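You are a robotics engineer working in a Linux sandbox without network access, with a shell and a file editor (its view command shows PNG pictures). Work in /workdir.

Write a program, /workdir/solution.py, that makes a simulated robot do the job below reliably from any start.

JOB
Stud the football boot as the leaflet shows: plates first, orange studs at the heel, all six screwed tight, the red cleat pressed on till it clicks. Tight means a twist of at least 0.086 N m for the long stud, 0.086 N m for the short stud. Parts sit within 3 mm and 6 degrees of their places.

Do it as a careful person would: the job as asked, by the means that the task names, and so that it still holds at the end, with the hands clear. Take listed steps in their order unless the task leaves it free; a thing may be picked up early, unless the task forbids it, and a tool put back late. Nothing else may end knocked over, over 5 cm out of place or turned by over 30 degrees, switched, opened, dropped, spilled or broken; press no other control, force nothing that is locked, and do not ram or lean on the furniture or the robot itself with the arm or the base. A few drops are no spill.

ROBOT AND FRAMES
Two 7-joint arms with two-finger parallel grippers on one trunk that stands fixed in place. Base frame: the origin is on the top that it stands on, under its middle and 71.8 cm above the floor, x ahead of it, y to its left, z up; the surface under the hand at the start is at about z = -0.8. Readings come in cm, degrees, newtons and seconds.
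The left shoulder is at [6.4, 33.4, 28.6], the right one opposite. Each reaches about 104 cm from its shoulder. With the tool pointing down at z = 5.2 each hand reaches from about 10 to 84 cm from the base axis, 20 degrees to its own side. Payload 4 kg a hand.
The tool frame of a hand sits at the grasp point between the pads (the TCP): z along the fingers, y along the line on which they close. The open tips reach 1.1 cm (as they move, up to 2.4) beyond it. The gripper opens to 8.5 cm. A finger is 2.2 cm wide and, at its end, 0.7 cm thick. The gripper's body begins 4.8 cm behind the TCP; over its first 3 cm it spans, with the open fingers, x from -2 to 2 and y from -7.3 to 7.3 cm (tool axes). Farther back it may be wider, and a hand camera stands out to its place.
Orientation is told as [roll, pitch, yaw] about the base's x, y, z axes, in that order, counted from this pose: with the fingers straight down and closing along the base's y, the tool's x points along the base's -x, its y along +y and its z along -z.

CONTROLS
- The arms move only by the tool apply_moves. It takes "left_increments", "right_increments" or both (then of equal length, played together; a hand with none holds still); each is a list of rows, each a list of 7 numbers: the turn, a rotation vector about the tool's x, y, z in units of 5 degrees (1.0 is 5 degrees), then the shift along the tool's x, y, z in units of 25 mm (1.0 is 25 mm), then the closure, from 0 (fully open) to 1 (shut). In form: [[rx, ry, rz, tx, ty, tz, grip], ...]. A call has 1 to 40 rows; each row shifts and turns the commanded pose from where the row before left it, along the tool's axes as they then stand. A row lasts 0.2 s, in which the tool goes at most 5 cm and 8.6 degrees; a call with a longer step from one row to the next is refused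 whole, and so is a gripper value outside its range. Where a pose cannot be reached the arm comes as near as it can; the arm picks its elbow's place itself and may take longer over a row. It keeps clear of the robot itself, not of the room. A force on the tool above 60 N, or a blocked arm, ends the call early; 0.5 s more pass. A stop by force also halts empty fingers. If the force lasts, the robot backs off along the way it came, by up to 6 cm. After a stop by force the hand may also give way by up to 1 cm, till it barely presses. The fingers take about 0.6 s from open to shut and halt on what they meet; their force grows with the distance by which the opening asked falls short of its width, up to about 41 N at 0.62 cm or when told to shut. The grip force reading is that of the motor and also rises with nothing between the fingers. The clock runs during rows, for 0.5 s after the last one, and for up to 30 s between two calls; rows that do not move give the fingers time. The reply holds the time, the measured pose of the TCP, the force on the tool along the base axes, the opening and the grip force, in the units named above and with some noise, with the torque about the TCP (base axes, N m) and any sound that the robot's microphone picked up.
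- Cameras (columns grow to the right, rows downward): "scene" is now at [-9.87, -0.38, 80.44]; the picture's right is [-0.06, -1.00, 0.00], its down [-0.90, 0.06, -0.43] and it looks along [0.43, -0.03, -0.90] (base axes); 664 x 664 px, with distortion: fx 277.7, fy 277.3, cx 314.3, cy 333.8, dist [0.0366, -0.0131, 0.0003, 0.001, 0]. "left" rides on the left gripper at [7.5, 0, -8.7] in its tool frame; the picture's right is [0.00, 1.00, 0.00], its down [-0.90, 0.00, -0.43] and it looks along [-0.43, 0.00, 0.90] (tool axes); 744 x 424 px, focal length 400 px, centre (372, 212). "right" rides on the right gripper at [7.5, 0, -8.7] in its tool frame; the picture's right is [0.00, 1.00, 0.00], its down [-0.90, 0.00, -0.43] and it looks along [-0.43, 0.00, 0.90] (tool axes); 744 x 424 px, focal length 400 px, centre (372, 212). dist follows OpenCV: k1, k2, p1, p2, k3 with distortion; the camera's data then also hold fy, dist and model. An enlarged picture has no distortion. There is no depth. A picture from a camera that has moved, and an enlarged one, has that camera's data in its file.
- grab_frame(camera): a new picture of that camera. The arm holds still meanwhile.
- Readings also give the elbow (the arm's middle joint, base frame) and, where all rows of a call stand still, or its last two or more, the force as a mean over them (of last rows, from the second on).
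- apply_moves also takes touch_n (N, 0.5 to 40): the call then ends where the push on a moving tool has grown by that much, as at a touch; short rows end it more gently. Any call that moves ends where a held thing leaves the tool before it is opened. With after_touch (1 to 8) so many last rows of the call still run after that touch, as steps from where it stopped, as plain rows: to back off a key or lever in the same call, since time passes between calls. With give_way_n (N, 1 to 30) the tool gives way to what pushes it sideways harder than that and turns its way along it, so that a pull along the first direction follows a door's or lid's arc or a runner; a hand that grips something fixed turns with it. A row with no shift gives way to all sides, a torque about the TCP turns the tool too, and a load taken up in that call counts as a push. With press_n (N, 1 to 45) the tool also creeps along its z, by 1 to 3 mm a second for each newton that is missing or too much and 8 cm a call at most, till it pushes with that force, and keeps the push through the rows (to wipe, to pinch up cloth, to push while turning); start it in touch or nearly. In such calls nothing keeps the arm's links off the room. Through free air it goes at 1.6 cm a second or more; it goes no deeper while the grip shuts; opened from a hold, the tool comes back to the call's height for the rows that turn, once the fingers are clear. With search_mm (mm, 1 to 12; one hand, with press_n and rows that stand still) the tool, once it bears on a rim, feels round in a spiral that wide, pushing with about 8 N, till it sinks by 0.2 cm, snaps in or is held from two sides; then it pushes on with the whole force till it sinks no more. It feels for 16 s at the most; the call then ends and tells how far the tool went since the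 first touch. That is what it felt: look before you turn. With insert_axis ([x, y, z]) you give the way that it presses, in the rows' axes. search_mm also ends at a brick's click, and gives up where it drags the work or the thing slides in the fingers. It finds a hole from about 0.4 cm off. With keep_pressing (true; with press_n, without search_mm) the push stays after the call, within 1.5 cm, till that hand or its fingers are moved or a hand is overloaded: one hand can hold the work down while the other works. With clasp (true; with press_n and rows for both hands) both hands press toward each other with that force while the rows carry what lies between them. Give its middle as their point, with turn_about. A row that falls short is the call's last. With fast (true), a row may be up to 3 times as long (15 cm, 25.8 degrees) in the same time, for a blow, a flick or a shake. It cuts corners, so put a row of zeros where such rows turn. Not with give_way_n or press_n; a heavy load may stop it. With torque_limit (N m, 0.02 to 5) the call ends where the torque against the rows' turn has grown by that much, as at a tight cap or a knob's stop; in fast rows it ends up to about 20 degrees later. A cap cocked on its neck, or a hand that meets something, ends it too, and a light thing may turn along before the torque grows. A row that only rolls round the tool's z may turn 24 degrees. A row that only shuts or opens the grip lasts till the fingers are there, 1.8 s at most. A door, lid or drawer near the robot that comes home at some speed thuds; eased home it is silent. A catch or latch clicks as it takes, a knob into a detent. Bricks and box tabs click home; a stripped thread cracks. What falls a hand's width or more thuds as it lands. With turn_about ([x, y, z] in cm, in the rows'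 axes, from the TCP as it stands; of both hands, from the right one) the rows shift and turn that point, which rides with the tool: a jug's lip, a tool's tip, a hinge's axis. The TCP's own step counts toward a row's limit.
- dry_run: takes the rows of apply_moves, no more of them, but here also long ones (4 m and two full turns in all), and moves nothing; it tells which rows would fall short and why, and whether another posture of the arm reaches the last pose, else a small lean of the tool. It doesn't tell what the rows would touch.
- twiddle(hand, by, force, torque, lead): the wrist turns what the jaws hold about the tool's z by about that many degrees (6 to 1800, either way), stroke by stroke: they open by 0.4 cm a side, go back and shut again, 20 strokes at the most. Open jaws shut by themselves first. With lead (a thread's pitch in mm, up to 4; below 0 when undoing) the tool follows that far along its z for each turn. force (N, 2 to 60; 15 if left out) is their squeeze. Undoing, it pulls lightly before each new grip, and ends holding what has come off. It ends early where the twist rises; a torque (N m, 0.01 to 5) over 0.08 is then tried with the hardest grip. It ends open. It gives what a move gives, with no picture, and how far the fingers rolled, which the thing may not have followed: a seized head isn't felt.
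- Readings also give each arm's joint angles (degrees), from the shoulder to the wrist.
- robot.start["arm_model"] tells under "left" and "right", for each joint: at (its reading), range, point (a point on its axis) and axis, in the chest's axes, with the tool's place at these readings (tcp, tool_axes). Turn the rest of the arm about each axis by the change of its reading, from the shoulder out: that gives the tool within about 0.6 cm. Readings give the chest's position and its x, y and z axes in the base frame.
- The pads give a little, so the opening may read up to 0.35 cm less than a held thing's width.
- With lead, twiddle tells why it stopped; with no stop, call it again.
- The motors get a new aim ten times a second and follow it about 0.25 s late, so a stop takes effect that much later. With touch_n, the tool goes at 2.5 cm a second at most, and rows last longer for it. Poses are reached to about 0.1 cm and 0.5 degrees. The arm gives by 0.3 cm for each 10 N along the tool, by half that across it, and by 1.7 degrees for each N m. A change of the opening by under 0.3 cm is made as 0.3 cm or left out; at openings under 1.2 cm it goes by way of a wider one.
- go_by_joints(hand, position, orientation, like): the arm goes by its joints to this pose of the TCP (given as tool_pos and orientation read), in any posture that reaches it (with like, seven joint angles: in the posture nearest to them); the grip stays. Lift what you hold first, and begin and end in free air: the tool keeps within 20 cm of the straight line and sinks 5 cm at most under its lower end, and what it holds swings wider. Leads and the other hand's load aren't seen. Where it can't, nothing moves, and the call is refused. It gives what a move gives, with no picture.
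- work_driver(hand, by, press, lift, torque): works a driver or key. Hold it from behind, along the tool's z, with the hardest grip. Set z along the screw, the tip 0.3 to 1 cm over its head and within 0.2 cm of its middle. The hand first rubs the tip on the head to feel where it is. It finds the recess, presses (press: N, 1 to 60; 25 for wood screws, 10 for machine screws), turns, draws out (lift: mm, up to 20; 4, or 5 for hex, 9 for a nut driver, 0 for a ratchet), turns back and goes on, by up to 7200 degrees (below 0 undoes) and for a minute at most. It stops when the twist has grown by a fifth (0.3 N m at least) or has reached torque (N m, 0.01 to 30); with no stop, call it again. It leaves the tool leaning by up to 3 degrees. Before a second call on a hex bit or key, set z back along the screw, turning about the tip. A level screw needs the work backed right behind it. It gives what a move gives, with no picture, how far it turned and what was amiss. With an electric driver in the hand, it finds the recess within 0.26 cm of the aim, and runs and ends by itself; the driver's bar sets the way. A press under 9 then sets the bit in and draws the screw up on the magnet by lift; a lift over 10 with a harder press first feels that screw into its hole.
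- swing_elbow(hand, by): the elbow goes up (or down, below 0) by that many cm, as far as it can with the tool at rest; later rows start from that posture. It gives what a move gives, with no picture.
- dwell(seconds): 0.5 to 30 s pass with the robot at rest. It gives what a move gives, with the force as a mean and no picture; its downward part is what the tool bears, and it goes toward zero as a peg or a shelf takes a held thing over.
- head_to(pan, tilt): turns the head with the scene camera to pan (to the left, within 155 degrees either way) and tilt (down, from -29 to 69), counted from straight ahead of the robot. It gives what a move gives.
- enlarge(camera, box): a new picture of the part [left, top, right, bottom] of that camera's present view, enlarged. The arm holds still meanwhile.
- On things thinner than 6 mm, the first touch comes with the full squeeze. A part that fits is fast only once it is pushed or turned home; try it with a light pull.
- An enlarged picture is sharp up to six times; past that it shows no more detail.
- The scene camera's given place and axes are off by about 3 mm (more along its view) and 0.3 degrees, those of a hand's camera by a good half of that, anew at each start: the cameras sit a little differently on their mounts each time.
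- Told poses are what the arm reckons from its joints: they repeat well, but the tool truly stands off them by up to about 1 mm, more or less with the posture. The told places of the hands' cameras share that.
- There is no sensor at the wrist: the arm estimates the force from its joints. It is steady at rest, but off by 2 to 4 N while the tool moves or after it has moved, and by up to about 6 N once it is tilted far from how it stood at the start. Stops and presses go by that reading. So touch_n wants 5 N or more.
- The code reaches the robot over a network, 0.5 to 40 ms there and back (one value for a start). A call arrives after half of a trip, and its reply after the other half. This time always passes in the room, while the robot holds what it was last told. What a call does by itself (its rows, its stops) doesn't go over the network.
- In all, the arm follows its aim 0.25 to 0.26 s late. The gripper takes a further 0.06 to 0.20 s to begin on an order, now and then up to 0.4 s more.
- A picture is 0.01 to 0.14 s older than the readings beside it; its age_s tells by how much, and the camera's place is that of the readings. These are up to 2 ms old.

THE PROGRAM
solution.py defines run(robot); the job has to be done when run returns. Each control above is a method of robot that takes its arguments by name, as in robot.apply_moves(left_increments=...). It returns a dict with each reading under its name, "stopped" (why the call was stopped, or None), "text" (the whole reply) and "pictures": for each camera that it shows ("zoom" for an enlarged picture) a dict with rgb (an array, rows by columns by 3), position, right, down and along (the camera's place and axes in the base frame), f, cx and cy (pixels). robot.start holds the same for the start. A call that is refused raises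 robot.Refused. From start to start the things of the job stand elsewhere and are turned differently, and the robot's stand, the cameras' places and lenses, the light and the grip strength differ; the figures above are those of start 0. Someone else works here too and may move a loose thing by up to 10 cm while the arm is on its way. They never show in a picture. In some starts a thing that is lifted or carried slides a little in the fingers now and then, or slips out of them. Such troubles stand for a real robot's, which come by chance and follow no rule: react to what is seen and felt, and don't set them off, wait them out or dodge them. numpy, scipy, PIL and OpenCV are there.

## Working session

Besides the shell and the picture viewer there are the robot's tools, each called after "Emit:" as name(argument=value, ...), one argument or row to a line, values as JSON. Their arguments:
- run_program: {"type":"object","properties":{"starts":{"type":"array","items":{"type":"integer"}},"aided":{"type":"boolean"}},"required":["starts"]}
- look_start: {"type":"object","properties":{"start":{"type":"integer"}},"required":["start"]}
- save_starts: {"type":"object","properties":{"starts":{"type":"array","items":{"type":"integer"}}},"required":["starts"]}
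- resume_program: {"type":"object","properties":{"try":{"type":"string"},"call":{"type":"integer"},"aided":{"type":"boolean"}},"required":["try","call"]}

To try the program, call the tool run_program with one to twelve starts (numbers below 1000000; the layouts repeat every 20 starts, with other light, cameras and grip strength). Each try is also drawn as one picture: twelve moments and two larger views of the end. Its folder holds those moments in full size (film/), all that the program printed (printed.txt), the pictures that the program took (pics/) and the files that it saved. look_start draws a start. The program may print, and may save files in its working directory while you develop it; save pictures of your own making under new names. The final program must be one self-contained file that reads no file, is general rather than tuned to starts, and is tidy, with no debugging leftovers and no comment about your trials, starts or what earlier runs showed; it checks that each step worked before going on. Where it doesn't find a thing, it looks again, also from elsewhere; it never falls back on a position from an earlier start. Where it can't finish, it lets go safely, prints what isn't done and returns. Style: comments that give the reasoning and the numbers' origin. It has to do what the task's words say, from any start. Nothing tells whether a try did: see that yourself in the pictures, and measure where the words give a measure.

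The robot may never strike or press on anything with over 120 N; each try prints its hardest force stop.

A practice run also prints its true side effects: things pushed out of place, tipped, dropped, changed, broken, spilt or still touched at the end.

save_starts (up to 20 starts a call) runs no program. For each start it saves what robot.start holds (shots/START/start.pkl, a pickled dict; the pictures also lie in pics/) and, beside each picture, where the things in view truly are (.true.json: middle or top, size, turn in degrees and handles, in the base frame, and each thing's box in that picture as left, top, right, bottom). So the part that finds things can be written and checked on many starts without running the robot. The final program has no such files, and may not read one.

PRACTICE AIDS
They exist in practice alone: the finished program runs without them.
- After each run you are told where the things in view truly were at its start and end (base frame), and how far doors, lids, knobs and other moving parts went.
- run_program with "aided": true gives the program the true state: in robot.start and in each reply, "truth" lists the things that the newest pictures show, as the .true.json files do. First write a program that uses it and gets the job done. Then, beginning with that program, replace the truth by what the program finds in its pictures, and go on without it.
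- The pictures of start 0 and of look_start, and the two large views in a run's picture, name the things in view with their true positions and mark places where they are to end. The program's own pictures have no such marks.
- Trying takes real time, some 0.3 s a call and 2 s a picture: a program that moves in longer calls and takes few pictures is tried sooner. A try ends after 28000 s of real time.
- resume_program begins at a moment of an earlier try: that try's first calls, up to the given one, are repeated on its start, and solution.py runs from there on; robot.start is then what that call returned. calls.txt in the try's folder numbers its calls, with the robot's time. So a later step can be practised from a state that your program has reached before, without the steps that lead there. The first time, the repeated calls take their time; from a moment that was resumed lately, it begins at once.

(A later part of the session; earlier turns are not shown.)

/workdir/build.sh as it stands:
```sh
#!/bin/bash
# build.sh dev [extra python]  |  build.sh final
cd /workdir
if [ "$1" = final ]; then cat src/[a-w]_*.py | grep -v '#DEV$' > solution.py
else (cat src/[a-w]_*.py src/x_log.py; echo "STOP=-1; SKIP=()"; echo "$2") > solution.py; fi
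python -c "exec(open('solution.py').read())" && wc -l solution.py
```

```bash
cd /workdir && ./build.sh dev "" && cp -r src old/src_054
```

```text
2319 solution.py
```

Emit:
run_program(
  starts=[602,603,604,606,609,610,613,614,615,616,618,619],
  aided=true,
)

```text
start 602: the program ran to its end; ended at 2345 s after 1304 calls; force stops 0; side effects: none; picture: runs/054_start602/film.png
truly, at the start (base frame, cm): football boot middle [27.5, 6.1, 7.7], turned -103.0 degrees; black stud plate middle [33.0, 24.8, 2.1], turned -97.0 degrees; blue stud plate middle [38.9, 32.1, 2.1], turned -97.0 degrees; green stud plate middle [29.0, 33.3, 2.1], turned -97.0 degrees; long stud middle [19.0, -30.8, 0.6], turned -142.0 degrees; long stud middle [32.9, -12.9, 1.4], turned -61.0 degrees; short stud middle [22.8, -20.7, 1.1], turned -175.0 degrees; short stud middle [35.2, -28.4, 1.1], turned 54.0 degrees; short stud middle [24.0, -16.3, 1.1], turned -22.0 degrees; short stud middle [29.9, -20.0, 1.1], turned 40.0 degrees; centre cleat middle [33.7, -19.6, 1.2], turned -97.0 degrees; football boot leaflet middle [50.3, -21.7, 12.8], turned -99.0 degrees; sticker middle [38.7, 7.4, -0.4], turned -87.0 degrees; boot stud board middle [27.7, -18.9, 0.0], turned -97.0 degrees
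truly, at the end (base frame, cm): football boot middle [27.4, 4.9, 7.7], turned -104.0 degrees; black stud plate middle [29.5, 13.4, 15.1], turned -104.0 degrees; blue stud plate middle [26.5, 1.9, 15.1], turned -104.0 degrees; green stud plate middle [25.3, -3.6, 15.1], turned -104.0 degrees; long stud middle [31.4, 13.0, 16.0], turned 173.0 degrees; long stud middle [27.6, 14.0, 16.0], turned -134.0 degrees; short stud middle [23.2, -3.1, 15.7], turned 110.0 degrees; short stud middle [27.2, -4.1, 15.7], turned -51.0 degrees; short stud middle [29.2, 1.2, 15.7], turned -95.0 degrees; short stud middle [24.0, 2.5, 15.7], turned -4.0 degrees; centre cleat middle [27.7, 6.1, 15.4], turned -125.0 degrees
truly, parts that move: right desk drawer slides from 0 (shut) to 260 (open) mm: 0 at the start, 0 to 0 on the way, 0 at the end; lamp head turns from 0 (shut) to 30 (open) degrees: 0.1 at the start, 0.1 to 0.1 on the way, 0.1 at the end; left desk drawer slides from 0 (shut) to 260 (open) mm: 0 at the start, 0 to 0 on the way, 0 at the end
T: long stud is no longer ;clock 2345.3 real 3860 cpu 102

start 603: the program ran to its end; ended at 2338 s after 1318 calls; force stops 0; side effects: none; picture: runs/054_start603/film.png
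truly, at the start (base frame, cm): football boot middle [20.4, 4.6, 8.0], turned -92.0 degrees; black stud plate middle [23.4, 22.9, 2.5], turned -88.0 degrees; blue stud plate middle [28.2, 31.0, 2.5], turned -88.0 degrees; green stud plate middle [18.2, 30.7, 2.5], turned -88.0 degrees; long stud middle [21.6, -30.5, 1.8], turned 52.0 degrees; long stud middle [30.6, -14.9, 1.8], turned -88.0 degrees; short stud middle [23.2, -25.3, 1.5], turned 136.0 degrees; short stud middle [30.3, -30.2, 1.5], turned -159.0 degrees; short stud middle [21.5, -14.7, 1.5], turned -14.0 degrees; short stud middle [26.1, -20.2, 1.5], turned -146.0 degrees; centre cleat middle [33.8, -20.5, 1.6], turned -77.0 degrees; football boot leaflet middle [47.4, -18.1, 13.2], turned -90.0 degrees; sticker middle [31.6, 6.6, 0.0], turned -79.0 degrees; right insole middle [57.0, 18.6, 0.6], turned 8.0 degrees; left insole middle [56.5, 19.5, 0.2], turned 10.0 degrees; boot stud board middle [24.8, -21.1, 0.4], turned -88.0 degrees
truly, at the end (base frame, cm): football boot middle [20.0, 3.2, 8.0], turned -94.0 degrees; black stud plate middle [20.4, 11.9, 15.5], turned -94.0 degrees; blue stud plate middle [19.9, 0.0, 15.5], turned -94.0 degrees; green stud plate middle [19.5, -5.7, 15.5], turned -93.0 degrees; long stud middle [22.5, 11.9, 16.3], turned 52.0 degrees; long stud middle [18.6, 12.1, 16.3], turned -124.0 degrees; short stud middle [21.6, -5.7, 16.1], turned 81.0 degrees; short stud middle [17.4, -5.4, 16.1], turned 127.0 degrees; short stud middle [22.5, -0.1, 16.1], turned -45.0 degrees; short stud middle [17.1, 0.2, 16.1], turned 159.0 degrees; centre cleat middle [20.1, 4.4, 15.8], turned -171.0 degrees; lamp head middle [62.0, 47.0, 34.3], turned to 0.1 degrees (shut 0.0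, open 30.0); lamp switch middle [67.0, 49.3, 41.6], turned to 60.0 degrees (shut 0.0, open 60.0)
truly, parts that move: lamp head turns from 0 (shut) to 30 (open) degrees: 0.1 at the start, 0.1 to 0.1 on the way, 0.1 at the end; lamp switch turns from 0 (shut) to 60 (open) degrees: 60 at the start, 60 to 60 on the way, 60 at the end; right desk drawer slides from 0 (shut) to 260 (open) mm: 0 at the start, 0 to 0 on the way, 0 at the end; left desk drawer slides from 0 (shut) to 260 (open) mm: 0 at the start, 0 to 0 on the way, 0 at the end
T: short stud has slipped in ;clock 2338.1 real 3985 cpu 89

start 604: the program ran to its end; ended at 2616 s after 1441 calls; force stops 0; side effects: none; picture: runs/054_start604/film.png
truly, at the start (base frame, cm): football boot middle [27.2, 3.9, 7.9], turned -96.0 degrees; black stud plate middle [34.1, 21.8, 2.3], turned -96.0 degrees; blue stud plate middle [40.0, 29.2, 2.3], turned -96.0 degrees; green stud plate middle [30.0, 30.3, 2.3], turned -96.0 degrees; long stud middle [25.9, -32.2, 0.8], turned 112.0 degrees; long stud middle [36.4, -15.8, 1.6], turned -13.0 degrees; short stud middle [21.9, -19.6, 1.3], turned -96.0 degrees; short stud middle [38.4, -26.1, 0.6], turned -87.0 degrees; short stud middle [22.5, -13.6, 1.3], turned -96.0 degrees; short stud middle [27.9, -20.2, 1.3], turned -96.0 degrees; centre cleat middle [37.4, -20.5, 1.4], turned 160.0 degrees; football boot leaflet middle [50.2, -23.3, 13.1], turned -96.0 degrees; right insole middle [65.3, 14.7, 0.4], turned 0.0 degrees; left insole middle [64.9, 15.6, 0.0], turned 2.0 degrees; sticker middle [38.5, 6.3, -0.2], turned -87.0 degrees; yellow toothbrush middle [61.3, 24.4, 0.6], turned 3.0 degrees
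truly, at the end (base frame, cm): football boot middle [26.5, 2.5, 7.9], turned -98.0 degrees; black stud plate middle [27.6, 11.1, 15.3], turned -98.0 degrees; blue stud plate middle [26.1, -0.7, 15.3], turned -98.0 degrees; green stud plate middle [25.3, -6.3, 15.3], turned -98.0 degrees; long stud middle [25.7, 11.5, 16.2], turned 96.0 degrees; long stud middle [29.6, 11.0, 16.2], turned 8.0 degrees; short stud middle [28.7, -1.0, 15.9], turned -132.0 degrees; short stud middle [27.4, -6.5, 15.9], turned 26.0 degrees; short stud middle [23.2, -5.9, 15.9], turned -57.0 degrees; short stud middle [23.4, -0.3, 15.9], turned -160.0 degrees; centre cleat middle [26.7, 3.7, 15.6], turned 21.0 degrees
truly, parts that move: lamp head turns from 0 (shut) to 30 (open) degrees: 0.1 at the start, 0.1 to 0.1 on the way, 0.1 at the end; right desk drawer slides from 0 (shut) to 260 (open) mm: 0 at the start, 0 to 0 on the way, 0 at the end; left desk drawer slides from 0 (shut) to 260 (open) mm: 0 at the start, 0 to 0 on the way, 0 at the end
T: long stud has slipped in ;T: long stud is no longer ;clock 2615.6 real 3906 cpu 141

start 606: the program ran to its end; ended at 2480 s after 1377 calls; force stops 0; side effects: none; picture: runs/054_start606/film.png
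truly, at the start (base frame, cm): football boot middle [26.5, 1.2, 7.6], turned -85.0 degrees; black stud plate middle [27.0, 20.0, 2.0], turned -79.0 degrees; blue stud plate middle [30.4, 28.7, 2.0], turned -79.0 degrees; green stud plate middle [20.6, 26.9, 2.0], turned -79.0 degrees; long stud middle [31.1, -38.5, 0.5], turned 141.0 degrees; long stud middle [43.1, -18.0, 0.3], turned 85.0 degrees; short stud middle [25.5, -23.2, 1.0], turned -83.0 degrees; short stud middle [37.0, -26.0, 1.0], turned 43.0 degrees; short stud middle [29.4, -18.8, 1.0], turned -7.0 degrees; short stud middle [32.1, -24.6, 1.0], turned 77.0 degrees; centre cleat middle [37.4, -21.8, 1.1], turned -83.0 degrees; football boot leaflet middle [54.5, -20.0, 12.8], turned -82.0 degrees; sticker middle [36.0, 5.7, -0.5], turned -74.0 degrees; boot stud board middle [31.5, -22.5, -0.1], turned -83.0 degrees; right insole middle [60.3, 19.8, 0.1], turned 13.0 degrees; left insole middle [59.7, 20.6, -0.3], turned 15.0 degrees
truly, at the end (base frame, cm): football boot middle [26.0, 0.3, 7.6], turned -85.0 degrees; black stud plate middle [25.1, 9.0, 15.0], turned -85.0 degrees; blue stud plate middle [26.1, -2.8, 15.0], turned -85.0 degrees; green stud plate middle [26.7, -8.5, 15.0], turned -85.0 degrees; long stud middle [27.2, 9.2, 15.9], turned 151.0 degrees; long stud middle [23.3, 8.9, 15.9], turned 101.0 degrees; short stud middle [28.8, -8.3, 15.6], turned -127.0 degrees; short stud middle [24.6, -8.6, 15.6], turned 10.0 degrees; short stud middle [28.9, -2.7, 15.6], turned 1.0 degrees; short stud middle [23.5, -3.1, 15.6], turned 42.0 degrees; centre cleat middle [25.9, 1.5, 15.3], turned -153.0 degrees; lamp head middle [62.8, 48.5, 33.8], turned to 0.1 degrees (shut 0.0, open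 30.0); lamp switch middle [67.6, 51.2, 41.2], turned to 60.0 degrees (shut 0.0, open 60.0)
truly, parts that move: lamp head turns from 0 (shut) to 30 (open) degrees: 0.1 at the start, 0.1 to 0.1 on the way, 0.1 at the end; lamp switch turns from 0 (shut) to 60 (open) degrees: 60 at the start, 60 to 60 on the way, 60 at the end; right desk drawer slides from 0 (shut) to 260 (open) mm: 0 at the start, 0 to 0 on the way, 0 at the end; left desk drawer slides from 0 (shut) to 260 (open) mm: 0 at the start, 0 to 0 on the way, 0 at the end
T: long stud is no longer ;clock 2480.1 real 4211 cpu 96

start 609: the program ran to its end; ended at 2289 s after 1288 calls; force stops 0; side effects: none; picture: runs/054_start609/film.png
truly, at the start (base frame, cm): football boot middle [30.5, -0.7, 7.6], turned -90.0 degrees; black stud plate middle [34.0, 18.5, 2.1], turned -93.0 degrees; blue stud plate middle [39.4, 26.2, 2.1], turned -93.0 degrees; green stud plate middle [29.4, 26.7, 2.1], turned -93.0 degrees; long stud middle [25.2, -31.1, 1.4], turned -93.0 degrees; long stud middle [39.7, -20.3, 1.4], turned 25.0 degrees; short stud middle [25.5, -25.1, 1.1], turned -93.0 degrees; short stud middle [35.8, -33.2, 1.1], turned 56.0 degrees; short stud middle [25.1, -16.9, 1.1], turned -130.0 degrees; short stud middle [31.5, -25.5, 1.1], turned -93.0 degrees; centre cleat middle [40.8, -30.1, 1.2], turned 65.0 degrees; football boot leaflet middle [54.0, -30.4, 12.8], turned -95.0 degrees; boot stud board middle [31.5, -25.5, 0.0], turned -93.0 degrees; sticker middle [40.7, 1.6, -0.4], turned -84.0 degrees
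truly, at the end (base frame, cm): football boot middle [30.1, -1.9, 7.6], turned -92.0 degrees; black stud plate middle [30.4, 6.8, 15.1], turned -92.0 degrees; blue stud plate middle [30.0, -5.2, 15.1], turned -92.0 degrees; green stud plate middle [29.9, -10.8, 15.1], turned -91.0 degrees; long stud middle [28.4, 6.9, 15.9], turned -103.0 degrees; long stud middle [32.3, 6.8, 15.9], turned -43.0 degrees; short stud middle [32.7, -5.2, 15.7], turned -133.0 degrees; short stud middle [27.7, -10.7, 15.7], turned 34.0 degrees; short stud middle [31.9, -10.8, 15.7], turned -100.0 degrees; short stud middle [27.3, -5.1, 15.7], turned -120.0 degrees; centre cleat middle [30.1, -0.8, 15.4], turned -90.0 degrees
truly, parts that move: right desk drawer slides from 0 (shut) to 260 (open) mm: 0 at the start, 0 to 0 on the way, 0 at the end; lamp head turns from 0 (shut) to 30 (open) degrees: 0.1 at the start, 0.1 to 0.1 on the way, 0.1 at the end; left desk drawer slides from 0 (shut) to 260 (open) mm: 0 at the start, 0 to 0 on the way, 0 at the end
clock 2289.1 real 3732 cpu 86

start 610: the program ran to its end; ended at 2300 s after 1309 calls; force stops 0; side effects: none; picture: runs/054_start610/film.png
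truly, at the start (base frame, cm): football boot middle [24.0, -3.9, 7.6], turned -86.0 degrees; black stud plate middle [25.3, 14.9, 2.1], turned -86.0 degrees; blue stud plate middle [29.8, 23.3, 2.1], turned -86.0 degrees; green stud plate middle [19.8, 22.6, 2.1], turned -86.0 degrees; long stud middle [25.2, -37.7, 1.3], turned 149.0 degrees; long stud middle [37.6, -24.4, 1.3], turned -151.0 degrees; short stud middle [22.2, -29.4, 1.1], turned -86.0 degrees; short stud middle [35.4, -33.4, 1.1], turned 153.0 degrees; short stud middle [20.9, -21.6, 1.1], turned 29.0 degrees; short stud middle [27.1, -30.2, 1.1], turned -175.0 degrees; centre cleat middle [37.1, -28.9, 1.1], turned 169.0 degrees; football boot leaflet middle [51.1, -31.6, 12.8], turned -86.0 degrees; right insole middle [59.0, 11.8, 0.1], turned 10.0 degrees
truly, at the end (base frame, cm): football boot middle [23.8, -5.0, 7.6], turned -87.0 degrees; black stud plate middle [23.3, 3.8, 15.0], turned -87.0 degrees; blue stud plate middle [24.0, -8.2, 15.0], turned -87.0 degrees; green stud plate middle [24.3, -13.8, 15.0], turned -87.0 degrees; long stud middle [21.4, 3.7, 15.9], turned 159.0 degrees; long stud middle [25.2, 3.9, 15.9], turned 112.0 degrees; short stud middle [26.6, -8.0, 15.6], turned -121.0 degrees; short stud middle [22.1, -13.9, 15.6], turned -177.0 degrees; short stud middle [26.3, -13.7, 15.6], turned 41.0 degrees; short stud middle [21.2, -8.3, 15.6], turned 142.0 degrees; centre cleat middle [23.7, -3.8, 15.3], turned 80.0 degrees; lamp head middle [63.0, 40.3, 33.9], turned to 0.1 degrees (shut 0.0, open 30.0); lamp switch middle [68.0, 42.8, 41.2], turned to 60.0 degrees (shut 0.0, open 60.0)
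truly, parts that move: lamp head turns from 0 (shut) to 30 (open) degrees: 0.1 at the start, 0.1 to 0.1 on the way, 0.1 at the end; lamp switch turns from 0 (shut) to 60 (open) degrees: 60 at the start, 60 to 60 on the way, 60 at the end; left desk drawer slides from 0 (shut) to 260 (open) mm: 0 at the start, 0 to 0 on the way, 0 at the end; right desk drawer slides from 0 (shut) to 260 (open) mm: 0 at the start, 0 to 0 on the way, 0 at the end
clock 2299.7 real 3983 cpu 86

start 613: the program ran to its end; ended at 2642 s after 1448 calls; force stops 0; side effects: none; picture: runs/054_start613/film.png
truly, at the start (base frame, cm): football boot middle [24.9, -3.6, 7.8], turned -84.0 degrees; black stud plate middle [25.4, 14.5, 2.3], turned -85.0 degrees; blue stud plate middle [29.7, 22.9, 2.3], turned -85.0 degrees; green stud plate middle [19.7, 22.0, 2.3], turned -85.0 degrees; long stud middle [27.7, -35.6, 1.5], turned -125.0 degrees; long stud middle [38.3, -22.1, 1.5], turned 98.0 degrees; short stud middle [23.5, -29.9, 1.3], turned -85.0 degrees; short stud middle [37.3, -38.0, 1.3], turned -49.0 degrees; short stud middle [23.0, -23.9, 1.3], turned -85.0 degrees; short stud middle [32.9, -32.1, 1.3], turned -22.0 degrees; centre cleat middle [39.4, -28.9, 1.3], turned 146.0 degrees; football boot leaflet middle [52.1, -26.7, 13.0], turned -85.0 degrees; sticker middle [34.6, -1.2, -0.3], turned -75.0 degrees; boot stud board middle [29.5, -29.3, 0.1], turned -85.0 degrees
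truly, at the end (base frame, cm): football boot middle [24.6, -4.8, 7.8], turned -84.0 degrees; black stud plate middle [23.7, 3.9, 15.3], turned -84.0 degrees; blue stud plate middle [25.0, -7.9, 15.3], turned -84.0 degrees; green stud plate middle [25.5, -13.6, 15.3], turned -84.0 degrees; long stud middle [25.7, 4.2, 16.1], turned 17.0 degrees; long stud middle [21.8, 3.8, 16.1], turned 22.0 degrees; short stud middle [27.6, -7.7, 15.9], turned -102.0 degrees; short stud middle [27.6, -13.3, 15.9], turned -24.0 degrees; short stud middle [23.4, -13.8, 15.9], turned -85.0 degrees; short stud middle [22.3, -8.2, 15.9], turned -15.0 degrees; centre cleat middle [24.5, -3.6, 15.5], turned -2.0 degrees; lamp head middle [62.4, 40.9, 34.1], turned to 0.1 degrees (shut 0.0, open 30.0); lamp switch middle [67.3, 43.5, 41.4], turned to 60.0 degrees (shut 0.0, open 60.0)
truly, parts that move: lamp head turns from 0 (shut) to 30 (open) degrees: 0.1 at the start, 0.1 to 0.1 on the way, 0.1 at the end; lamp switch turns from 0 (shut) to 60 (open) degrees: 60 at the start, 60 to 60 on the way, 60 at the end; left desk drawer slides from 0 (shut) to 260 (open) mm: 0 at the start, 0 to 0 on the way, 0 at the end; right desk drawer slides from 0 (shut) to 260 (open) mm: 0 at the start, 0 to 0 on the way, 0 at the end
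T: blue  did not go on;T: long stud has slipped in ;clock 2642.4 real 4576 cpu 146

start 614: the program ran to its end; ended at 2359 s after 1309 calls; force stops 0; side effects: none; picture: runs/054_start614/film.png
truly, at the start (base frame, cm): football boot middle [28.2, 5.2, 7.7], turned -91.0 degrees; black stud plate middle [33.2, 23.8, 2.2], turned -88.0 degrees; blue stud plate middle [37.8, 32.0, 2.2], turned -88.0 degrees; green stud plate middle [27.8, 31.6, 2.2], turned -88.0 degrees; long stud middle [31.5, -33.2, 0.7], turned 134.0 degrees; long stud middle [37.3, -10.4, 1.5], turned 12.0 degrees; short stud middle [30.2, -20.4, 1.2], turned 120.0 degrees; short stud middle [38.8, -29.9, 0.8], turned -19.0 degrees; short stud middle [27.1, -11.6, 1.2], turned 28.0 degrees; short stud middle [33.8, -15.6, 1.2], turned -121.0 degrees; centre cleat middle [40.6, -25.6, 1.3], turned -117.0 degrees; football boot leaflet middle [54.9, -15.1, 12.9], turned -90.0 degrees; sticker middle [39.3, 8.0, -0.3], turned -79.0 degrees; stud plate board middle [33.0, 27.8, 0.7], turned -88.0 degrees; boot stud board middle [32.4, -19.7, 0.1], turned -88.0 degrees
truly, at the end (base frame, cm): football boot middle [27.6, 3.5, 7.7], turned -93.0 degrees; black stud plate middle [28.0, 12.3, 15.2], turned -93.0 degrees; blue stud plate middle [27.4, 0.3, 15.2], turned -93.0 degrees; green stud plate middle [27.2, -5.3, 15.2], turned -93.0 degrees; long stud middle [30.0, 12.2, 16.1], turned 113.0 degrees; long stud middle [26.1, 12.4, 16.1], turned 30.0 degrees; short stud middle [24.8, 0.5, 15.8], turned 51.0 degrees; short stud middle [29.3, -5.3, 15.8], turned 25.0 degrees; short stud middle [25.1, -5.1, 15.8], turned 31.0 degrees; short stud middle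 [30.1, 0.2, 15.8], turned -177.0 degrees; centre cleat middle [27.7, 4.7, 15.5], turned -176.0 degrees; lamp head middle [69.8, 48.2, 34.0], turned to 0.1 degrees (shut 0.0, open 30.0); lamp switch middle [74.8, 50.5, 41.3], turned to 60.0 degrees (shut 0.0, open 60.0)
truly, parts that move: lamp head turns from 0 (shut) to 30 (open) degrees: 0.1 at the start, 0.1 to 0.1 on the way, 0.1 at the end; lamp switch turns from 0 (shut) to 60 (open) degrees: 60 at the start, 60 to 60 on the way, 60 at the end; left desk drawer slides from 0 (shut) to 260 (open) mm: 0 at the start, 0 to 0 on the way, 0 at the end; right desk drawer slides from 0 (shut) to 260 (open) mm: 0 at the start, 0 to 0 on the way, 0 at the end
clock 2358.9 real 3937 cpu 106

start 615: the program ran to its end; ended at 2454 s after 1388 calls; force stops 0; side effects: none; picture: runs/054_start615/film.png
truly, at the start (base frame, cm): football boot middle [27.8, 7.2, 7.5], turned -83.0 degrees; black stud plate middle [29.6, 25.6, 2.0], turned -86.0 degrees; blue stud plate middle [34.1, 33.9, 2.0], turned -86.0 degrees; green stud plate middle [24.1, 33.2, 2.0], turned -86.0 degrees; long stud middle [33.7, -31.8, 0.5], turned -55.0 degrees; long stud middle [36.9, -10.0, 1.3], turned -153.0 degrees; short stud middle [26.2, -24.2, 1.0], turned 29.0 degrees; short stud middle [39.1, -25.3, 1.0], turned 27.0 degrees; short stud middle [25.9, -10.4, 1.0], turned -72.0 degrees; short stud middle [31.3, -14.5, 1.0], turned 57.0 degrees; centre cleat middle [39.4, -18.3, 1.1], turned -106.0 degrees; football boot leaflet middle [56.2, -17.3, 12.7], turned -84.0 degrees; boot stud board middle [33.2, -17.1, -0.1], turned -85.0 degrees; sticker middle [38.7, 10.9, -0.5], turned -76.0 degrees
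truly, at the end (base frame, cm): football boot middle [27.6, 5.6, 7.5], turned -85.0 degrees; black stud plate middle [26.8, 14.3, 15.0], turned -85.0 degrees; blue stud plate middle [27.8, 2.3, 15.0], turned -85.0 degrees; green stud plate middle [28.5, -3.2, 15.0], turned -85.0 degrees; long stud middle [28.8, 14.5, 15.9], turned -65.0 degrees; long stud middle [24.9, 14.2, 15.9], turned -152.0 degrees; short stud middle [26.3, -3.4, 15.6], turned -32.0 degrees; short stud middle [30.6, 2.7, 15.6], turned 6.0 degrees; short stud middle [30.5, -3.0, 15.6], turned -45.0 degrees; short stud middle [25.2, 2.2, 15.6], turned 15.0 degrees; centre cleat middle [27.5, 6.8, 15.3], turned -145.0 degrees; lamp head middle [67.0, 52.7, 33.8], turned to 0.1 degrees (shut 0.0, open 30.0); lamp switch middle [71.9, 55.3, 41.1], turned to 60.0 degrees (shut 0.0, open 60.0)
truly, parts that move: lamp head turns from 0 (shut) to 30 (open) degrees: 0.1 at the start, 0.1 to 0.1 on the way, 0.1 at the end; lamp switch turns from 0 (shut) to 60 (open) degrees: 60 at the start, 60 to 60 on the way, 60 at the end; right desk drawer slides from 0 (shut) to 260 (open) mm: 0 at the start, 0 to 0 on the way, 0 at the end; left desk drawer slides from 0 (shut) to 260 (open) mm: 0 at the start, 0 to 0 on the way, 0 at the end
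T: no loose red cleat ;T: no loose red cleat ;clock 2454.2 real 3599 cpu 90

start 616: the program ran to its end; ended at 2481 s after 1379 calls; force stops 1, the hardest at 60 N; side effects: none; picture: runs/054_start616/film.png
truly, at the start (base frame, cm): football boot middle [24.8, 4.8, 7.3], turned -89.0 degrees; black stud plate middle [31.9, 23.3, 1.8], turned -95.0 degrees; blue stud plate middle [37.6, 30.8, 1.8], turned -95.0 degrees; green stud plate middle [27.6, 31.7, 1.8], turned -95.0 degrees; long stud middle [22.1, -36.7, 0.3], turned -73.0 degrees; long stud middle [36.4, -10.2, 0.3], turned 37.0 degrees; short stud middle [19.5, -18.9, 0.8], turned -2.0 degrees; short stud middle [38.0, -24.0, 0.1], turned -90.0 degrees; short stud middle [21.6, -13.3, 0.8], turned -95.0 degrees; short stud middle [24.6, -18.7, 0.8], turned 142.0 degrees; centre cleat middle [32.6, -21.9, 0.9], turned 178.0 degrees; football boot leaflet middle [49.8, -21.4, 12.5], turned -95.0 degrees; right insole middle [64.0, 15.6, -0.1], turned 1.0 degrees; left insole middle [63.6, 16.6, -0.5], turned 3.0 degrees; lamp head middle [72.4, 43.2, 33.6], turned to 0.1 degrees (shut 0.0, open 30.0); sticker middle [37.3, 6.9, -0.7], turned -86.0 degrees
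truly, at the end (base frame, cm): football boot middle [24.5, 3.0, 7.3], turned -92.0 degrees; black stud plate middle [24.8, 11.7, 14.8], turned -92.0 degrees; blue stud plate middle [24.5, -0.2, 14.8], turned -92.0 degrees; green stud plate middle [24.4, -5.9, 14.8], turned -92.0 degrees; long stud middle [26.7, 11.8, 15.6], turned -76.0 degrees; long stud middle [22.8, 11.9, 15.6], turned 125.0 degrees; short stud middle [27.2, -0.3, 15.4], turned -48.0 degrees; short stud middle [26.4, -5.8, 15.4], turned -54.0 degrees; short stud middle [22.2, -5.7, 15.4], turned -103.0 degrees; short stud middle [21.8, -0.1, 15.4], turned 94.0 degrees; centre cleat middle [24.6, 4.2, 15.1], turned 163.0 degrees; lamp head middle [72.4, 43.2, 33.6], turned to 0.1 degrees (shut 0.0, open 30.0)
truly, parts that move: lamp head turns from 0 (shut) to 30 (open) degrees: 0.1 at the start, 0.1 to 0.1 on the way, 0.1 at the end; left desk drawer slides from 0 (shut) to 260 (open) mm: 0 at the start, 0 to 0 on the way, 0 at the end; right desk drawer slides from 0 (shut) to 260 (open) mm: 0 at the start, 0 to 0 on the way, 0 at the end
clock 2480.9 real 4149 cpu 100

start 618: the program ran to its end; ended at 2299 s after 1305 calls; force stops 0; side effects: none; picture: runs/054_start618/film.png
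truly, at the start (base frame, cm): football boot middle [26.3, 7.1, 8.0], turned -90.0 degrees; black stud plate middle [29.4, 25.6, 2.5], turned -92.0 degrees; blue stud plate middle [34.7, 33.4, 2.5], turned -92.0 degrees; green stud plate middle [24.7, 33.7, 2.5], turned -92.0 degrees; long stud middle [23.7, -27.5, 1.8], turned 2.0 degrees; long stud middle [34.2, -12.6, 1.8], turned -92.0 degrees; short stud middle [21.9, -21.7, 1.5], turned 174.0 degrees; short stud middle [37.3, -27.8, 1.5], turned -21.0 degrees; short stud middle [22.2, -12.2, 1.5], turned -92.0 degrees; short stud middle [27.9, -14.0, 1.5], turned 153.0 degrees; centre cleat middle [38.8, -19.2, 1.2], turned 169.0 degrees; sticker middle [36.6, 8.8, 0.0], turned -82.0 degrees; football boot leaflet middle [50.8, -18.6, 13.2], turned -92.0 degrees; stud plate board middle [29.6, 29.6, 1.0], turned -92.0 degrees; boot stud board middle [28.0, -18.4, 0.4], turned -92.0 degrees; right insole middle [62.7, 19.2, 0.6], turned 5.0 degrees
truly, at the end (base frame, cm): football boot middle [26.1, 5.1, 8.0], turned -91.0 degrees; black stud plate middle [26.4, 13.8, 15.5], turned -91.0 degrees; blue stud plate middle [26.0, 1.8, 15.5], turned -91.0 degrees; green stud plate middle [26.0, -3.8, 15.5], turned -91.0 degrees; long stud middle [28.3, 13.9, 16.3], turned -31.0 degrees; long stud middle [24.4, 14.0, 16.3], turned -129.0 degrees; short stud middle [28.8, 1.9, 16.1], turned 120.0 degrees; short stud middle [28.0, -3.7, 16.1], turned -143.0 degrees; short stud middle [23.8, -3.6, 16.1], turned 34.0 degrees; short stud middle [23.4, 2.0, 16.1], turned 107.0 degrees; centre cleat middle [26.1, 6.3, 15.8], turned 5.0 degrees; lamp head middle [69.4, 47.2, 34.3], turned to 0.1 degrees (shut 0.0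, open 30.0); lamp switch middle [74.6, 49.2, 41.6], turned to 60.0 degrees (shut 0.0, open 60.0)
truly, parts that move: lamp head turns from 0 (shut) to 30 (open) degrees: 0.1 at the start, 0.1 to 0.1 on the way, 0.1 at the end; lamp switch turns from 0 (shut) to 60 (open) degrees: 60 at the start, 60 to 60 on the way, 60 at the end; left desk drawer slides from 0 (shut) to 260 (open) mm: 0 at the start, 0 to 0 on the way, 0 at the end; right desk drawer slides from 0 (shut) to 260 (open) mm: 0 at the start, 0 to 0 on the way, 0 at the end
clock 2299.4 real 3849 cpu 84

start 619: the program ran to its end; ended at 2732 s after 1514 calls; force stops 0; side effects: none; picture: runs/054_start619/film.png
truly, at the start (base frame, cm): football boot middle [25.3, 6.0, 7.7], turned -88.0 degrees; black stud plate middle [29.1, 25.1, 2.2], turned -94.0 degrees; blue stud plate middle [34.6, 32.8, 2.2], turned -94.0 degrees; green stud plate middle [24.6, 33.4, 2.2], turned -94.0 degrees; long stud middle [21.2, -28.6, 0.5], turned 16.0 degrees; long stud middle [39.8, -10.5, 0.5], turned 99.0 degrees; short stud middle [22.8, -23.5, 1.2], turned 121.0 degrees; short stud middle [36.8, -30.0, 0.4], turned 66.0 degrees; short stud middle [26.6, -12.0, 1.2], turned -9.0 degrees; short stud middle [31.4, -22.1, 1.2], turned 51.0 degrees; centre cleat middle [41.0, -16.0, 0.6], turned -96.0 degrees; football boot leaflet middle [51.5, -17.4, 12.9], turned -90.0 degrees; sticker middle [36.4, 9.5, -0.3], turned -80.0 degrees; boot stud board middle [28.7, -18.0, 0.1], turned -90.0 degrees; right insole middle [62.1, 20.7, 0.3], turned 6.0 degrees; left insole middle [61.7, 21.7, -0.1], turned 8.0 degrees
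truly, at the end (base frame, cm): football boot middle [25.1, 5.0, 7.7], turned -89.0 degrees; black stud plate middle [25.0, 13.7, 15.2], turned -89.0 degrees; blue stud plate middle [25.2, 1.8, 15.2], turned -89.0 degrees; green stud plate middle [25.3, -3.9, 15.2], turned -89.0 degrees; long stud middle [23.1, 13.8, 16.1], turned -136.0 degrees; long stud middle [27.0, 13.8, 16.1], turned -41.0 degrees; short stud middle [23.1, -3.8, 15.8], turned 59.0 degrees; short stud middle [27.3, -3.8, 15.8], turned -147.0 degrees; short stud middle [27.9, 1.8, 15.8], turned 12.0 degrees; short stud middle [22.5, 1.8, 15.8], turned 10.0 degrees; centre cleat middle [25.1, 6.2, 15.5], turned -145.0 degrees; lamp head middle [68.0, 49.0, 34.0], turned to 0.1 degrees (shut 0.0, open 30.0); lamp switch middle [73.0, 51.1, 41.3], turned to 60.0 degrees (shut 0.0, open 60.0)
truly, parts that move: lamp head turns from 0 (shut) to 30 (open) degrees: 0.1 at the start, 0.1 to 0.1 on the way, 0.1 at the end; lamp switch turns from 0 (shut) to 60 (open) degrees: 60 at the start, 60 to 60 on the way, 60 at the end; right desk drawer slides from 0 (shut) to 260 (open) mm: 0 at the start, 0 to 0 on the way, 0 at the end; left desk drawer slides from 0 (shut) to 260 (open) mm: 0 at the start, 0 to 0 on the way, 0 at the end
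clock 2732.2 real 4669 cpu 121
```

```bash
cd /workdir && python t67.py 054 2>&1 | tail -90; cat build.sh
```

```text
054_start602 2191 cover 0.50 off 0.02 sq 21 ex 0.02 | 2176 cover 0.56 off -0.04 sq 30 ex 0.03 | 2170 | 2175 | 2192 | 2196
054_start603 2168 cover 0.40 off -0.03 sq 22 ex 0.03 | 2171 cover 0.40 off -0.03 sq 23 ex 0.05 | 2182 | 2180 | 2189 | 2181
054_start604 2169 cover 0.38 off 0.05 sq 23 ex 0.05 | 2169 cover 0.39 off 0.04 sq 23 ex 0.03 | 2196 | 2172 | 2188 | 2193
054_start606 2172 cover 0.46 off -0.00 sq 22 ex 0.0 | 2174 cover 0.43 off 0.03 sq 30 ex 0.03 | 2192 | 2182 | 2178 | 2179
054_start609 2173 cover 0.37 off -0.01 sq 26 ex 0.0 | 2176 cover 0.39 off -0.03 sq 25 ex 0.02 | 2171 | 2178 | 2192 | 2187
054_start610 2164 cover 0.42 off -0.03 sq 24 ex -0.06 | 2166 cover 0.36 off 0.03 sq 28 ex -0.04 | 2207 | 2172 | 2183 | 2189
054_start613 2169 cover 0.39 off -0.00 sq 29 ex 0.0 | 2171 cover 0.40 off -0.01 sq 23 ex -0.01 | 2177 | 2177 | 2183 | 2192
054_start614 2173 cover 0.43 off 0.02 sq 26 ex 0.07 | 2177 cover 0.43 off 0.02 sq 28 ex 0.06 | 2177 | 2176 | 2195 | 2200
054_start615 2163 cover 0.51 off 0.02 sq 19 ex 0.06 | 2165 cover 0.55 off -0.02 sq 19 ex 0.03 | 2174 | 2178 | 2197 | 2188
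054_start616 2170 cover 0.40 off 0.02 sq 26 ex 0.02 | 2169 cover 0.45 off -0.03 sq 25 ex 0.02 | 2177 | 2180 | 2194 | 2191
054_start618 2171 cover 0.37 off 0.04 sq 23 ex 0.06 | 2170 cover 0.45 off -0.04 sq 23 ex 0.06 | 2168 | 2173 | 2193 | 2195
054_start619 2179 cover 0.52 off -0.01 sq 29 ex 0.04 | 2176 cover 0.46 off 0.05 sq 25 ex 0.05 | 2174 | 2172 | 2192 | 2195
green plate [-0.17  0.06 -0.24 -0.06]
blue plate [-0.12  0.05 -0.19 -0.03]
black plate [-0.12  0.04 -0.18 -0.05]
red cleat [-0.05  0.03 -0.14 -0.02]
long stud on the black plate [ 0.03  0.03 -0.06  0.07]
short stud on the blue plate [ 0.03  0.03 -0.05  0.07]
short stud on the green plate [ 0.03  0.04 -0.07  0.07]
#!/bin/bash
# build.sh dev [extra python]  |  build.sh final
cd /workdir
if [ "$1" = final ]; then cat src/[a-w]_*.py | grep -v '#DEV$' > solution.py
else (cat src/[a-w]_*.py src/x_log.py; echo "STOP=-1; SKIP=()"; echo "$2") > solution.py; fi
python -c "exec(open('solution.py').read())" && wc -l solution.py
```

```bash
cd /workdir && head -c 5000 runs/054_start615/notes.txt; echo ------; cat runs/054_start615/printed.txt; echo -----; cat runs/054_start616/printed.txt; grep -n -i "stop" runs/054_start616/calls.txt | head; ls runs/054_start616
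```

```text
2 2s TEXT ['right hand out of reach, approached as far as the arm can: row 1']
8 21s find 674 [ 27.55 8.37 14.43 276.63] 0.82
8 21s find 255 [ 46.29 -18.36 -0.5 5.82] 0.94
8 21s find 272 [ 32.82 -17.01 -0.5 4.13] 0.84
8 21s find 248 [29.34 29.29 -0.5 3.33] 0.82
12 39s find 674 [ 27.82 8.45 14.43 276.4 ] 0.74
23 62s pin [ 27.78 8.41 14.29 276.82] [-0.04 -0.04 0. 0.42] 0.93
26 68s pin [ 27.77 8.37 14.3 276.73] [-0.02 -0.04 0.01 -0.09] 0.92
28 72s pin [ 27.75 8.46 14.38 276.76] [-0.02 0.09 0.09 0.03] 0.86
30 77s pin [ 27.65 8.39 14.32 276.87] [-0.1 -0.07 0.03 0.1 ] 0.84
30 77s cal right [ 27.7 8.39 14.29 276.84 0.06 -0.01 0. -0.08 -0.15 -0.03] [0.86 0.74 0.74 0.71]
32 80s TEXT ['right hand out of reach, approached as far as the arm can: row 1']
34 89s TEXT ['left hand out of reach, approached as far as the arm can: row 1']
36 95s find 674 [ 27.65 8.2 14.29 276.46] 0.72
47 116s pin [ 27.56 8.32 14.25 276.76] [-0.09 0.12 -0.14 0.3 ] 0.89
50 122s pin [ 27.66 8.61 14.29 276.86] [ 0.11 0.29 -0.1 0.1 ] 0.73
52 127s pin [ 27.51 8.33 14.29 276.82] [-0.15 -0.27 -0.1 -0.03] 0.85
54 132s pin [ 27.91 8.24 14.4 276.64] [ 0.4 -0.09 0.01 -0.18] 0.85
54 132s cal left [ 27.74 8.4 14.39 276.5 -0.27 -0.08 -0.14 -0.13 0.11 0.3 ] [0.74 0.61 0.69 0.7 ]
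54 132s head error [ 0.17 0.02 -0. ] [166.25 169.87 169.9 ] [([174.13, 172.7 , 170.63], dtype=float32), ([186.52, 184.14, 176.35], dtype=float32)]
54 132s SITE green plate
54 132s STATE fit
57 140s find 674 [ 27.74 8.39 14.39 276.62] 0.83
57 140s find 255 [ 46.5 -18.35 -0.54 5.8 ] 0.94
57 140s find 272 [ 33.01 -16.99 -0.54 4.12] 0.84
57 140s find 248 [29.52 29.33 -0.54 3.36] 0.82
59 140s loose [('black', 24.8, -0.6, 0.2), ('red c', 39.2, -18.2, 0.8), ('long ', 32.8, -31.2, 0.2), ('long ', 36.2, -9.8, 0.8), ('long ', 53.0, -49.3, 0.2), ('short', 38.2, -25.0, 0.8), ('short', 25.5, -23.6, 0.8), ('short', 25.3, -10.2, 0.8), ('short', 30.5, -14.3, 0.8), ('green', 24.1, 32.9, 2.0), ('blue ', 33.7, 33.5, 2.0), ('black', 29.7, 25.4, 2.0), ('short', 47.9, 32.5, 0.2), ('short', 61.6, 31.6, 0.2)]
60 140s TEXT ['left hand out of reach, approached as far as the arm can: row 1']
64 151s [((1.53), 2), ((1.53), 2), ((1.51), 2), ((1.51), 2), ((1.5), 2), ((1.5), 2), ((1.5), 2)]
64 151s green plate [24.13 33.11 2.21] 0.0 0.82 0.88
64 151s grasp left [24.5 33.13 4.14] [-0.34 -0.02 -0.94] [ 0.94 0.06 -0.34] 15.63 3.6 {'lean': -20, 'rest': 0, 'set_lean': 0, 'direct': True, 't': ([-0. , -0.37, 2.68]), 'worth': 17.0} ((0.8531189528982495), (1.8536559412384497), ([0., 0., 1.])) (([24.5 , 33.13, 4.14]), ([-0.34, -0.02, -0.94]))
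69 172s near [24.12 33.15 2.09] [-0.01 0.04 0.08] 0.42 0.93
76 181s closed [-0. 0.02 0.04] 2.59
80 188s in hand [ 0. 0.01 -0. ] [29.83 -1.5 18.76] 0.96 2.59 green [29.8, -1.5, 18.8] y-83.0 t0
80 188s pin [ 27.79 8.39 14.39 276.62] [ 0.05 -0. -0. -0. ] [-0.06 0.02 -0. -0.06] 0.88
85 193s settled [-0.05 0.01 1.24]
86 197s touch [-0.06 0.02 0.57] green [28.8, -1.5, 15.6] y-83.0 t0
88 199s straight 0.96 0.97
89 203s down [-0.01 -0.04 -0.09] green [28.9, -1.6, 15.0] y-83.0 t0
91 205s STATE is_on
95 209s pin [ 27.82 8.39 14.39 276.44] [ 0.03 -0. 0. -0.17] [-0.01 0.01 -0. -0.02] 0.95
95 209s is on [-0. -0.09 -0. ] 0.77 0.91 green [28.9, -1.6, 15.0] y-83.0 t0
101 223s height -0.15
102 224s SITE blue plate
102 224s STATE fit
105 231s find 674 [ 27.74 8.38 14.39 276.6 ] 0.83
105 231s find 255 [ 46.5 -18.35 -0.54 5.8 ] 0.94
105 231s find 272 [ 33. -17. -0.54 4.12] 0.84
105 231s find 248 [29.53 29.33 -0.54 3.3 ] 0.79
107 231s loose [('black', 24.8, -0.6, 0.2), ('red c', 39.2, -18.2, 0.8), ('long ', 32.8, -31.2, 0.2), ('long ', 36.2, -9.8, 0.8), ('long ', 53.0, -49.2, 0.2), ('short', 38.2, -25.0, 0.8), ('short', 25.5, -23.7, 0.8), ('short', 30.5, -14.3, 0.8), ('short', 25.3, -10.2, 0.8), ('blue ', 33.7, 33.5, 2.0), ('black', 29.7, 25.4, 2.0), ('short', 47.9, 32.5, 0.2), ('short', 61.6, 31.6, 0.2)]
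112 242s [((1.56), 3), ((1.56), 3), ((1.56), 3), ((1.56), 3), ((1.56), 3), ((1.55), 3), ((1.55), 3)]
112 242s blue plate [34.13 33.83 2.17] 0.0 0.76 0.92
112 242s grasp left [34.13 33.83 4.31] [-0. -0. -1.] [ 0.06 -1. 0. ] 18.81 1.8 {'lean': 0, 'rest': 0, 'set_lean': 0, 'direct': True, 't': ([0. , 0. , 2.85]), 'worth': 20.0} ((0.4500000028327038), (2.9890808546256977), ([0., 0., 1.])) (([34.13, 33.83, 4.31]), ([-0., -0., -1.]))
117 265s near [34.11 33.83 2.14] [-0.02 -0. 0.13] 0.8 0.91
124 274s closed [-0.03 -0.03 0.03] 0.79
128 280s in hand [-0.02 -0.01 0.02] [28.33 3.96 18.85] 0.86 0.79 blue [28.3, 4.0, 18.9] y-83.0 t0
128 280s pin [ 27.74 8.29 14.39 276.59] [-0. -0.09 -0. -0.01] [-0.02 0. -0. -0. ] 0.71
133 286s settled [-0.04 0.02 1.31]
134 289s touch [-0. 0.02 0.56] blue [28.2, 4.0, 15.6] y-83.0 t0
136 291s straight 0.86 0.9
137 296s down [-0.1 0.02 -0.08] blue [28.2, 4.0, 15.0] y-83.0 t0
139 298s STATE is_on
143 304s pin [ 27.75 8.38 14.39 276.5 ] [ 0.01 0.09 0. -0.09] [-0.02 0.02 -0. 0.02] 0.81
143 304s is on [-0.08 -0.03 -0. ] 0.83 0.93 blue [28.1, 4.0, 15.0] y-83.0 t0
149 317s height -0.14
150 31------
T: no loose red cleat ;T: no loose red cleat ;clock 2454.2 real 3599 cpu 90
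-----
clock 2480.9 real 4149 cpu 100
calls.txt
film
film.png
log.pkl
notes.txt
pics
printed.txt
solution.py
states.pkl
trace.txt
```

```bash
cd /workdir && grep -n -A32 "SITE red cleat" runs/054_start615/notes.txt | cut -c1-420; echo ----; grep -n -i "force\|blocked\|60" runs/054_start616/notes.txt | grep -i "TEXT\|STOP" | cut -c1-300 | head -20; grep -n -i "force" runs/054_start616/trace.txt | head -5 | cut -c1-300
```

```text
88:198 405s SITE red cleat
89-198 405s STATE fit
90-201 412s find 674 [ 27.77 8.39 14.39 276.53] 0.82
91-201 412s find 255 [ 46.5 -18.35 -0.54 5.8 ] 0.94
92-201 412s find 272 [ 33.01 -17. -0.54 4.11] 0.84
93-201 412s find 248 [29.53 29.33 -0.54 3.33] 0.8
94-203 412s loose [('red c', 39.2, -18.2, 0.8), ('long ', 32.8, -31.2, 0.2), ('long ', 36.2, -9.8, 0.8), ('long ', 52.9, -49.4, 0.2), ('short', 38.2, -25.0, 0.8), ('short', 25.5, -23.7, 0.8), ('short', 30.5, -14.3, 0.8), ('short', 25.2, -10.2, 0.8), ('short', 47.9, 32.5, 0.2), ('short', 61.6, 31.6, 0.2)]
95-204 412s TEXT ['right hand out of reach, approached as far as the arm can: row 1']
96-208 420s [((1.47), 2), ((1.2), 27), ((1.19), 43), ((1.17), 178)]
97-208 420s red cleat [ 39.47 -18.33 0.87] 0.0 0.38 0.9
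98-214 433s TEXT ['left hand out of reach, approached as far as the arm can: row 5 (row 5: joint 6 at its end (1 is at the shoulder); short by 0.5 cm and 0.0 degrees)']
99-232 466s TEXT ['left hand out of reach, approached as far as the arm can: row 1']
100-241 484s TROUBLE no loose red cleat is to be seen
101-241 484s STATE fit
102-244 487s find 674 [ 27.77 8.39 14.39 276.53] 0.82
103-244 487s find 255 [ 46.5 -18.35 -0.54 5.79] 0.94
104-244 487s find 272 [ 33.01 -16.99 -0.54 4.13] 0.85
105-244 487s find 248 [29.53 29.33 -0.54 3.32] 0.8
106-246 487s loose [('red c', 39.2, -18.2, 0.8), ('long ', 32.8, -31.2, 0.2), ('long ', 36.2, -9.8, 0.8), ('long ', 52.9, -49.6, 0.2), ('short', 38.2, -25.0, 0.8), ('short', 30.5, -14.3, 0.8), ('short', 25.5, -23.7, 0.8), ('short', 25.3, -10.2, 0.8), ('short', 47.9, 32.5, 0.2), ('short', 61.6, 31.6, 0.2)]
107-250 494s [((1.54), 3), ((1.27), 27), ((1.23), 56), ((1.21), 178)]
108-250 494s red cleat [ 39.44 -18.34 0.84] 0.0 0.31 0.92
109-256 506s TEXT ['left hand out of reach, approached as far as the arm can: row 5 (row 5: joint 6 at its end (1 is at the shoulder); short by 3.0 cm and 0.0 degrees)']
110-274 540s TEXT ['left hand out of reach, approached as far as the arm can: row 1']
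111-283 557s TROUBLE no loose red cleat is to be seen
112-283 557s STATE fit
113-286 560s find 674 [ 27.77 8.39 14.39 276.54] 0.82
114-286 560s find 255 [ 46.5 -18.35 -0.54 5.79] 0.94
115-286 560s find 272 [ 33. -16.99 -0.54 4.14] 0.84
116-286 560s find 248 [29.53 29.33 -0.54 3.31] 0.8
117-288 560s loose [('red c', 39.2, -18.2, 0.8), ('long ', 32.8, -31.2, 0.2), ('long ', 36.2, -9.8, 0.8), ('long ', 53.7, -49.0, 0.2), ('short', 38.2, -24.9, 0.8), ('short', 25.5, -23.7, 0.8), ('short', 30.5, -14.3, 0.8), ('short', 25.2, -10.2, 0.8), ('short', 47.9, 32.5, 0.2), ('short', 61.6, 31.6, 0.2)]
118-292 568s [((1.82), 0), ((1.78), 0), ((1.52), 179), ((1.51), 179)]
119-292 568s red cleat [ 39.41 -18.32 0.84] 0.0 0.78 0.93
120-292 568s head shift [ 0.21 -0.07 0. ]
----
15:44 101s TEXT ['stopped in row 30 (left hand): the force on the tool passed its limit at 60 N (the readings are from after the stop); the commanded pose is now the measured one']
44:44 107.6 apply l 40 {'touch_n': 5} [24.89,9.89,16.64] [0.0,0.0,-179.3] F [-2.5,-1.6,-0.3] T -0.24 g 1.27 0.2 q [24,13,-30,124,9,45,-61] footb [24.8,4.8,7.3] y-89.0 t0 ['stopped in row 30 (left hand): the force on the tool passed its limit at 60 N (the readings are from after the stop); the comman
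```

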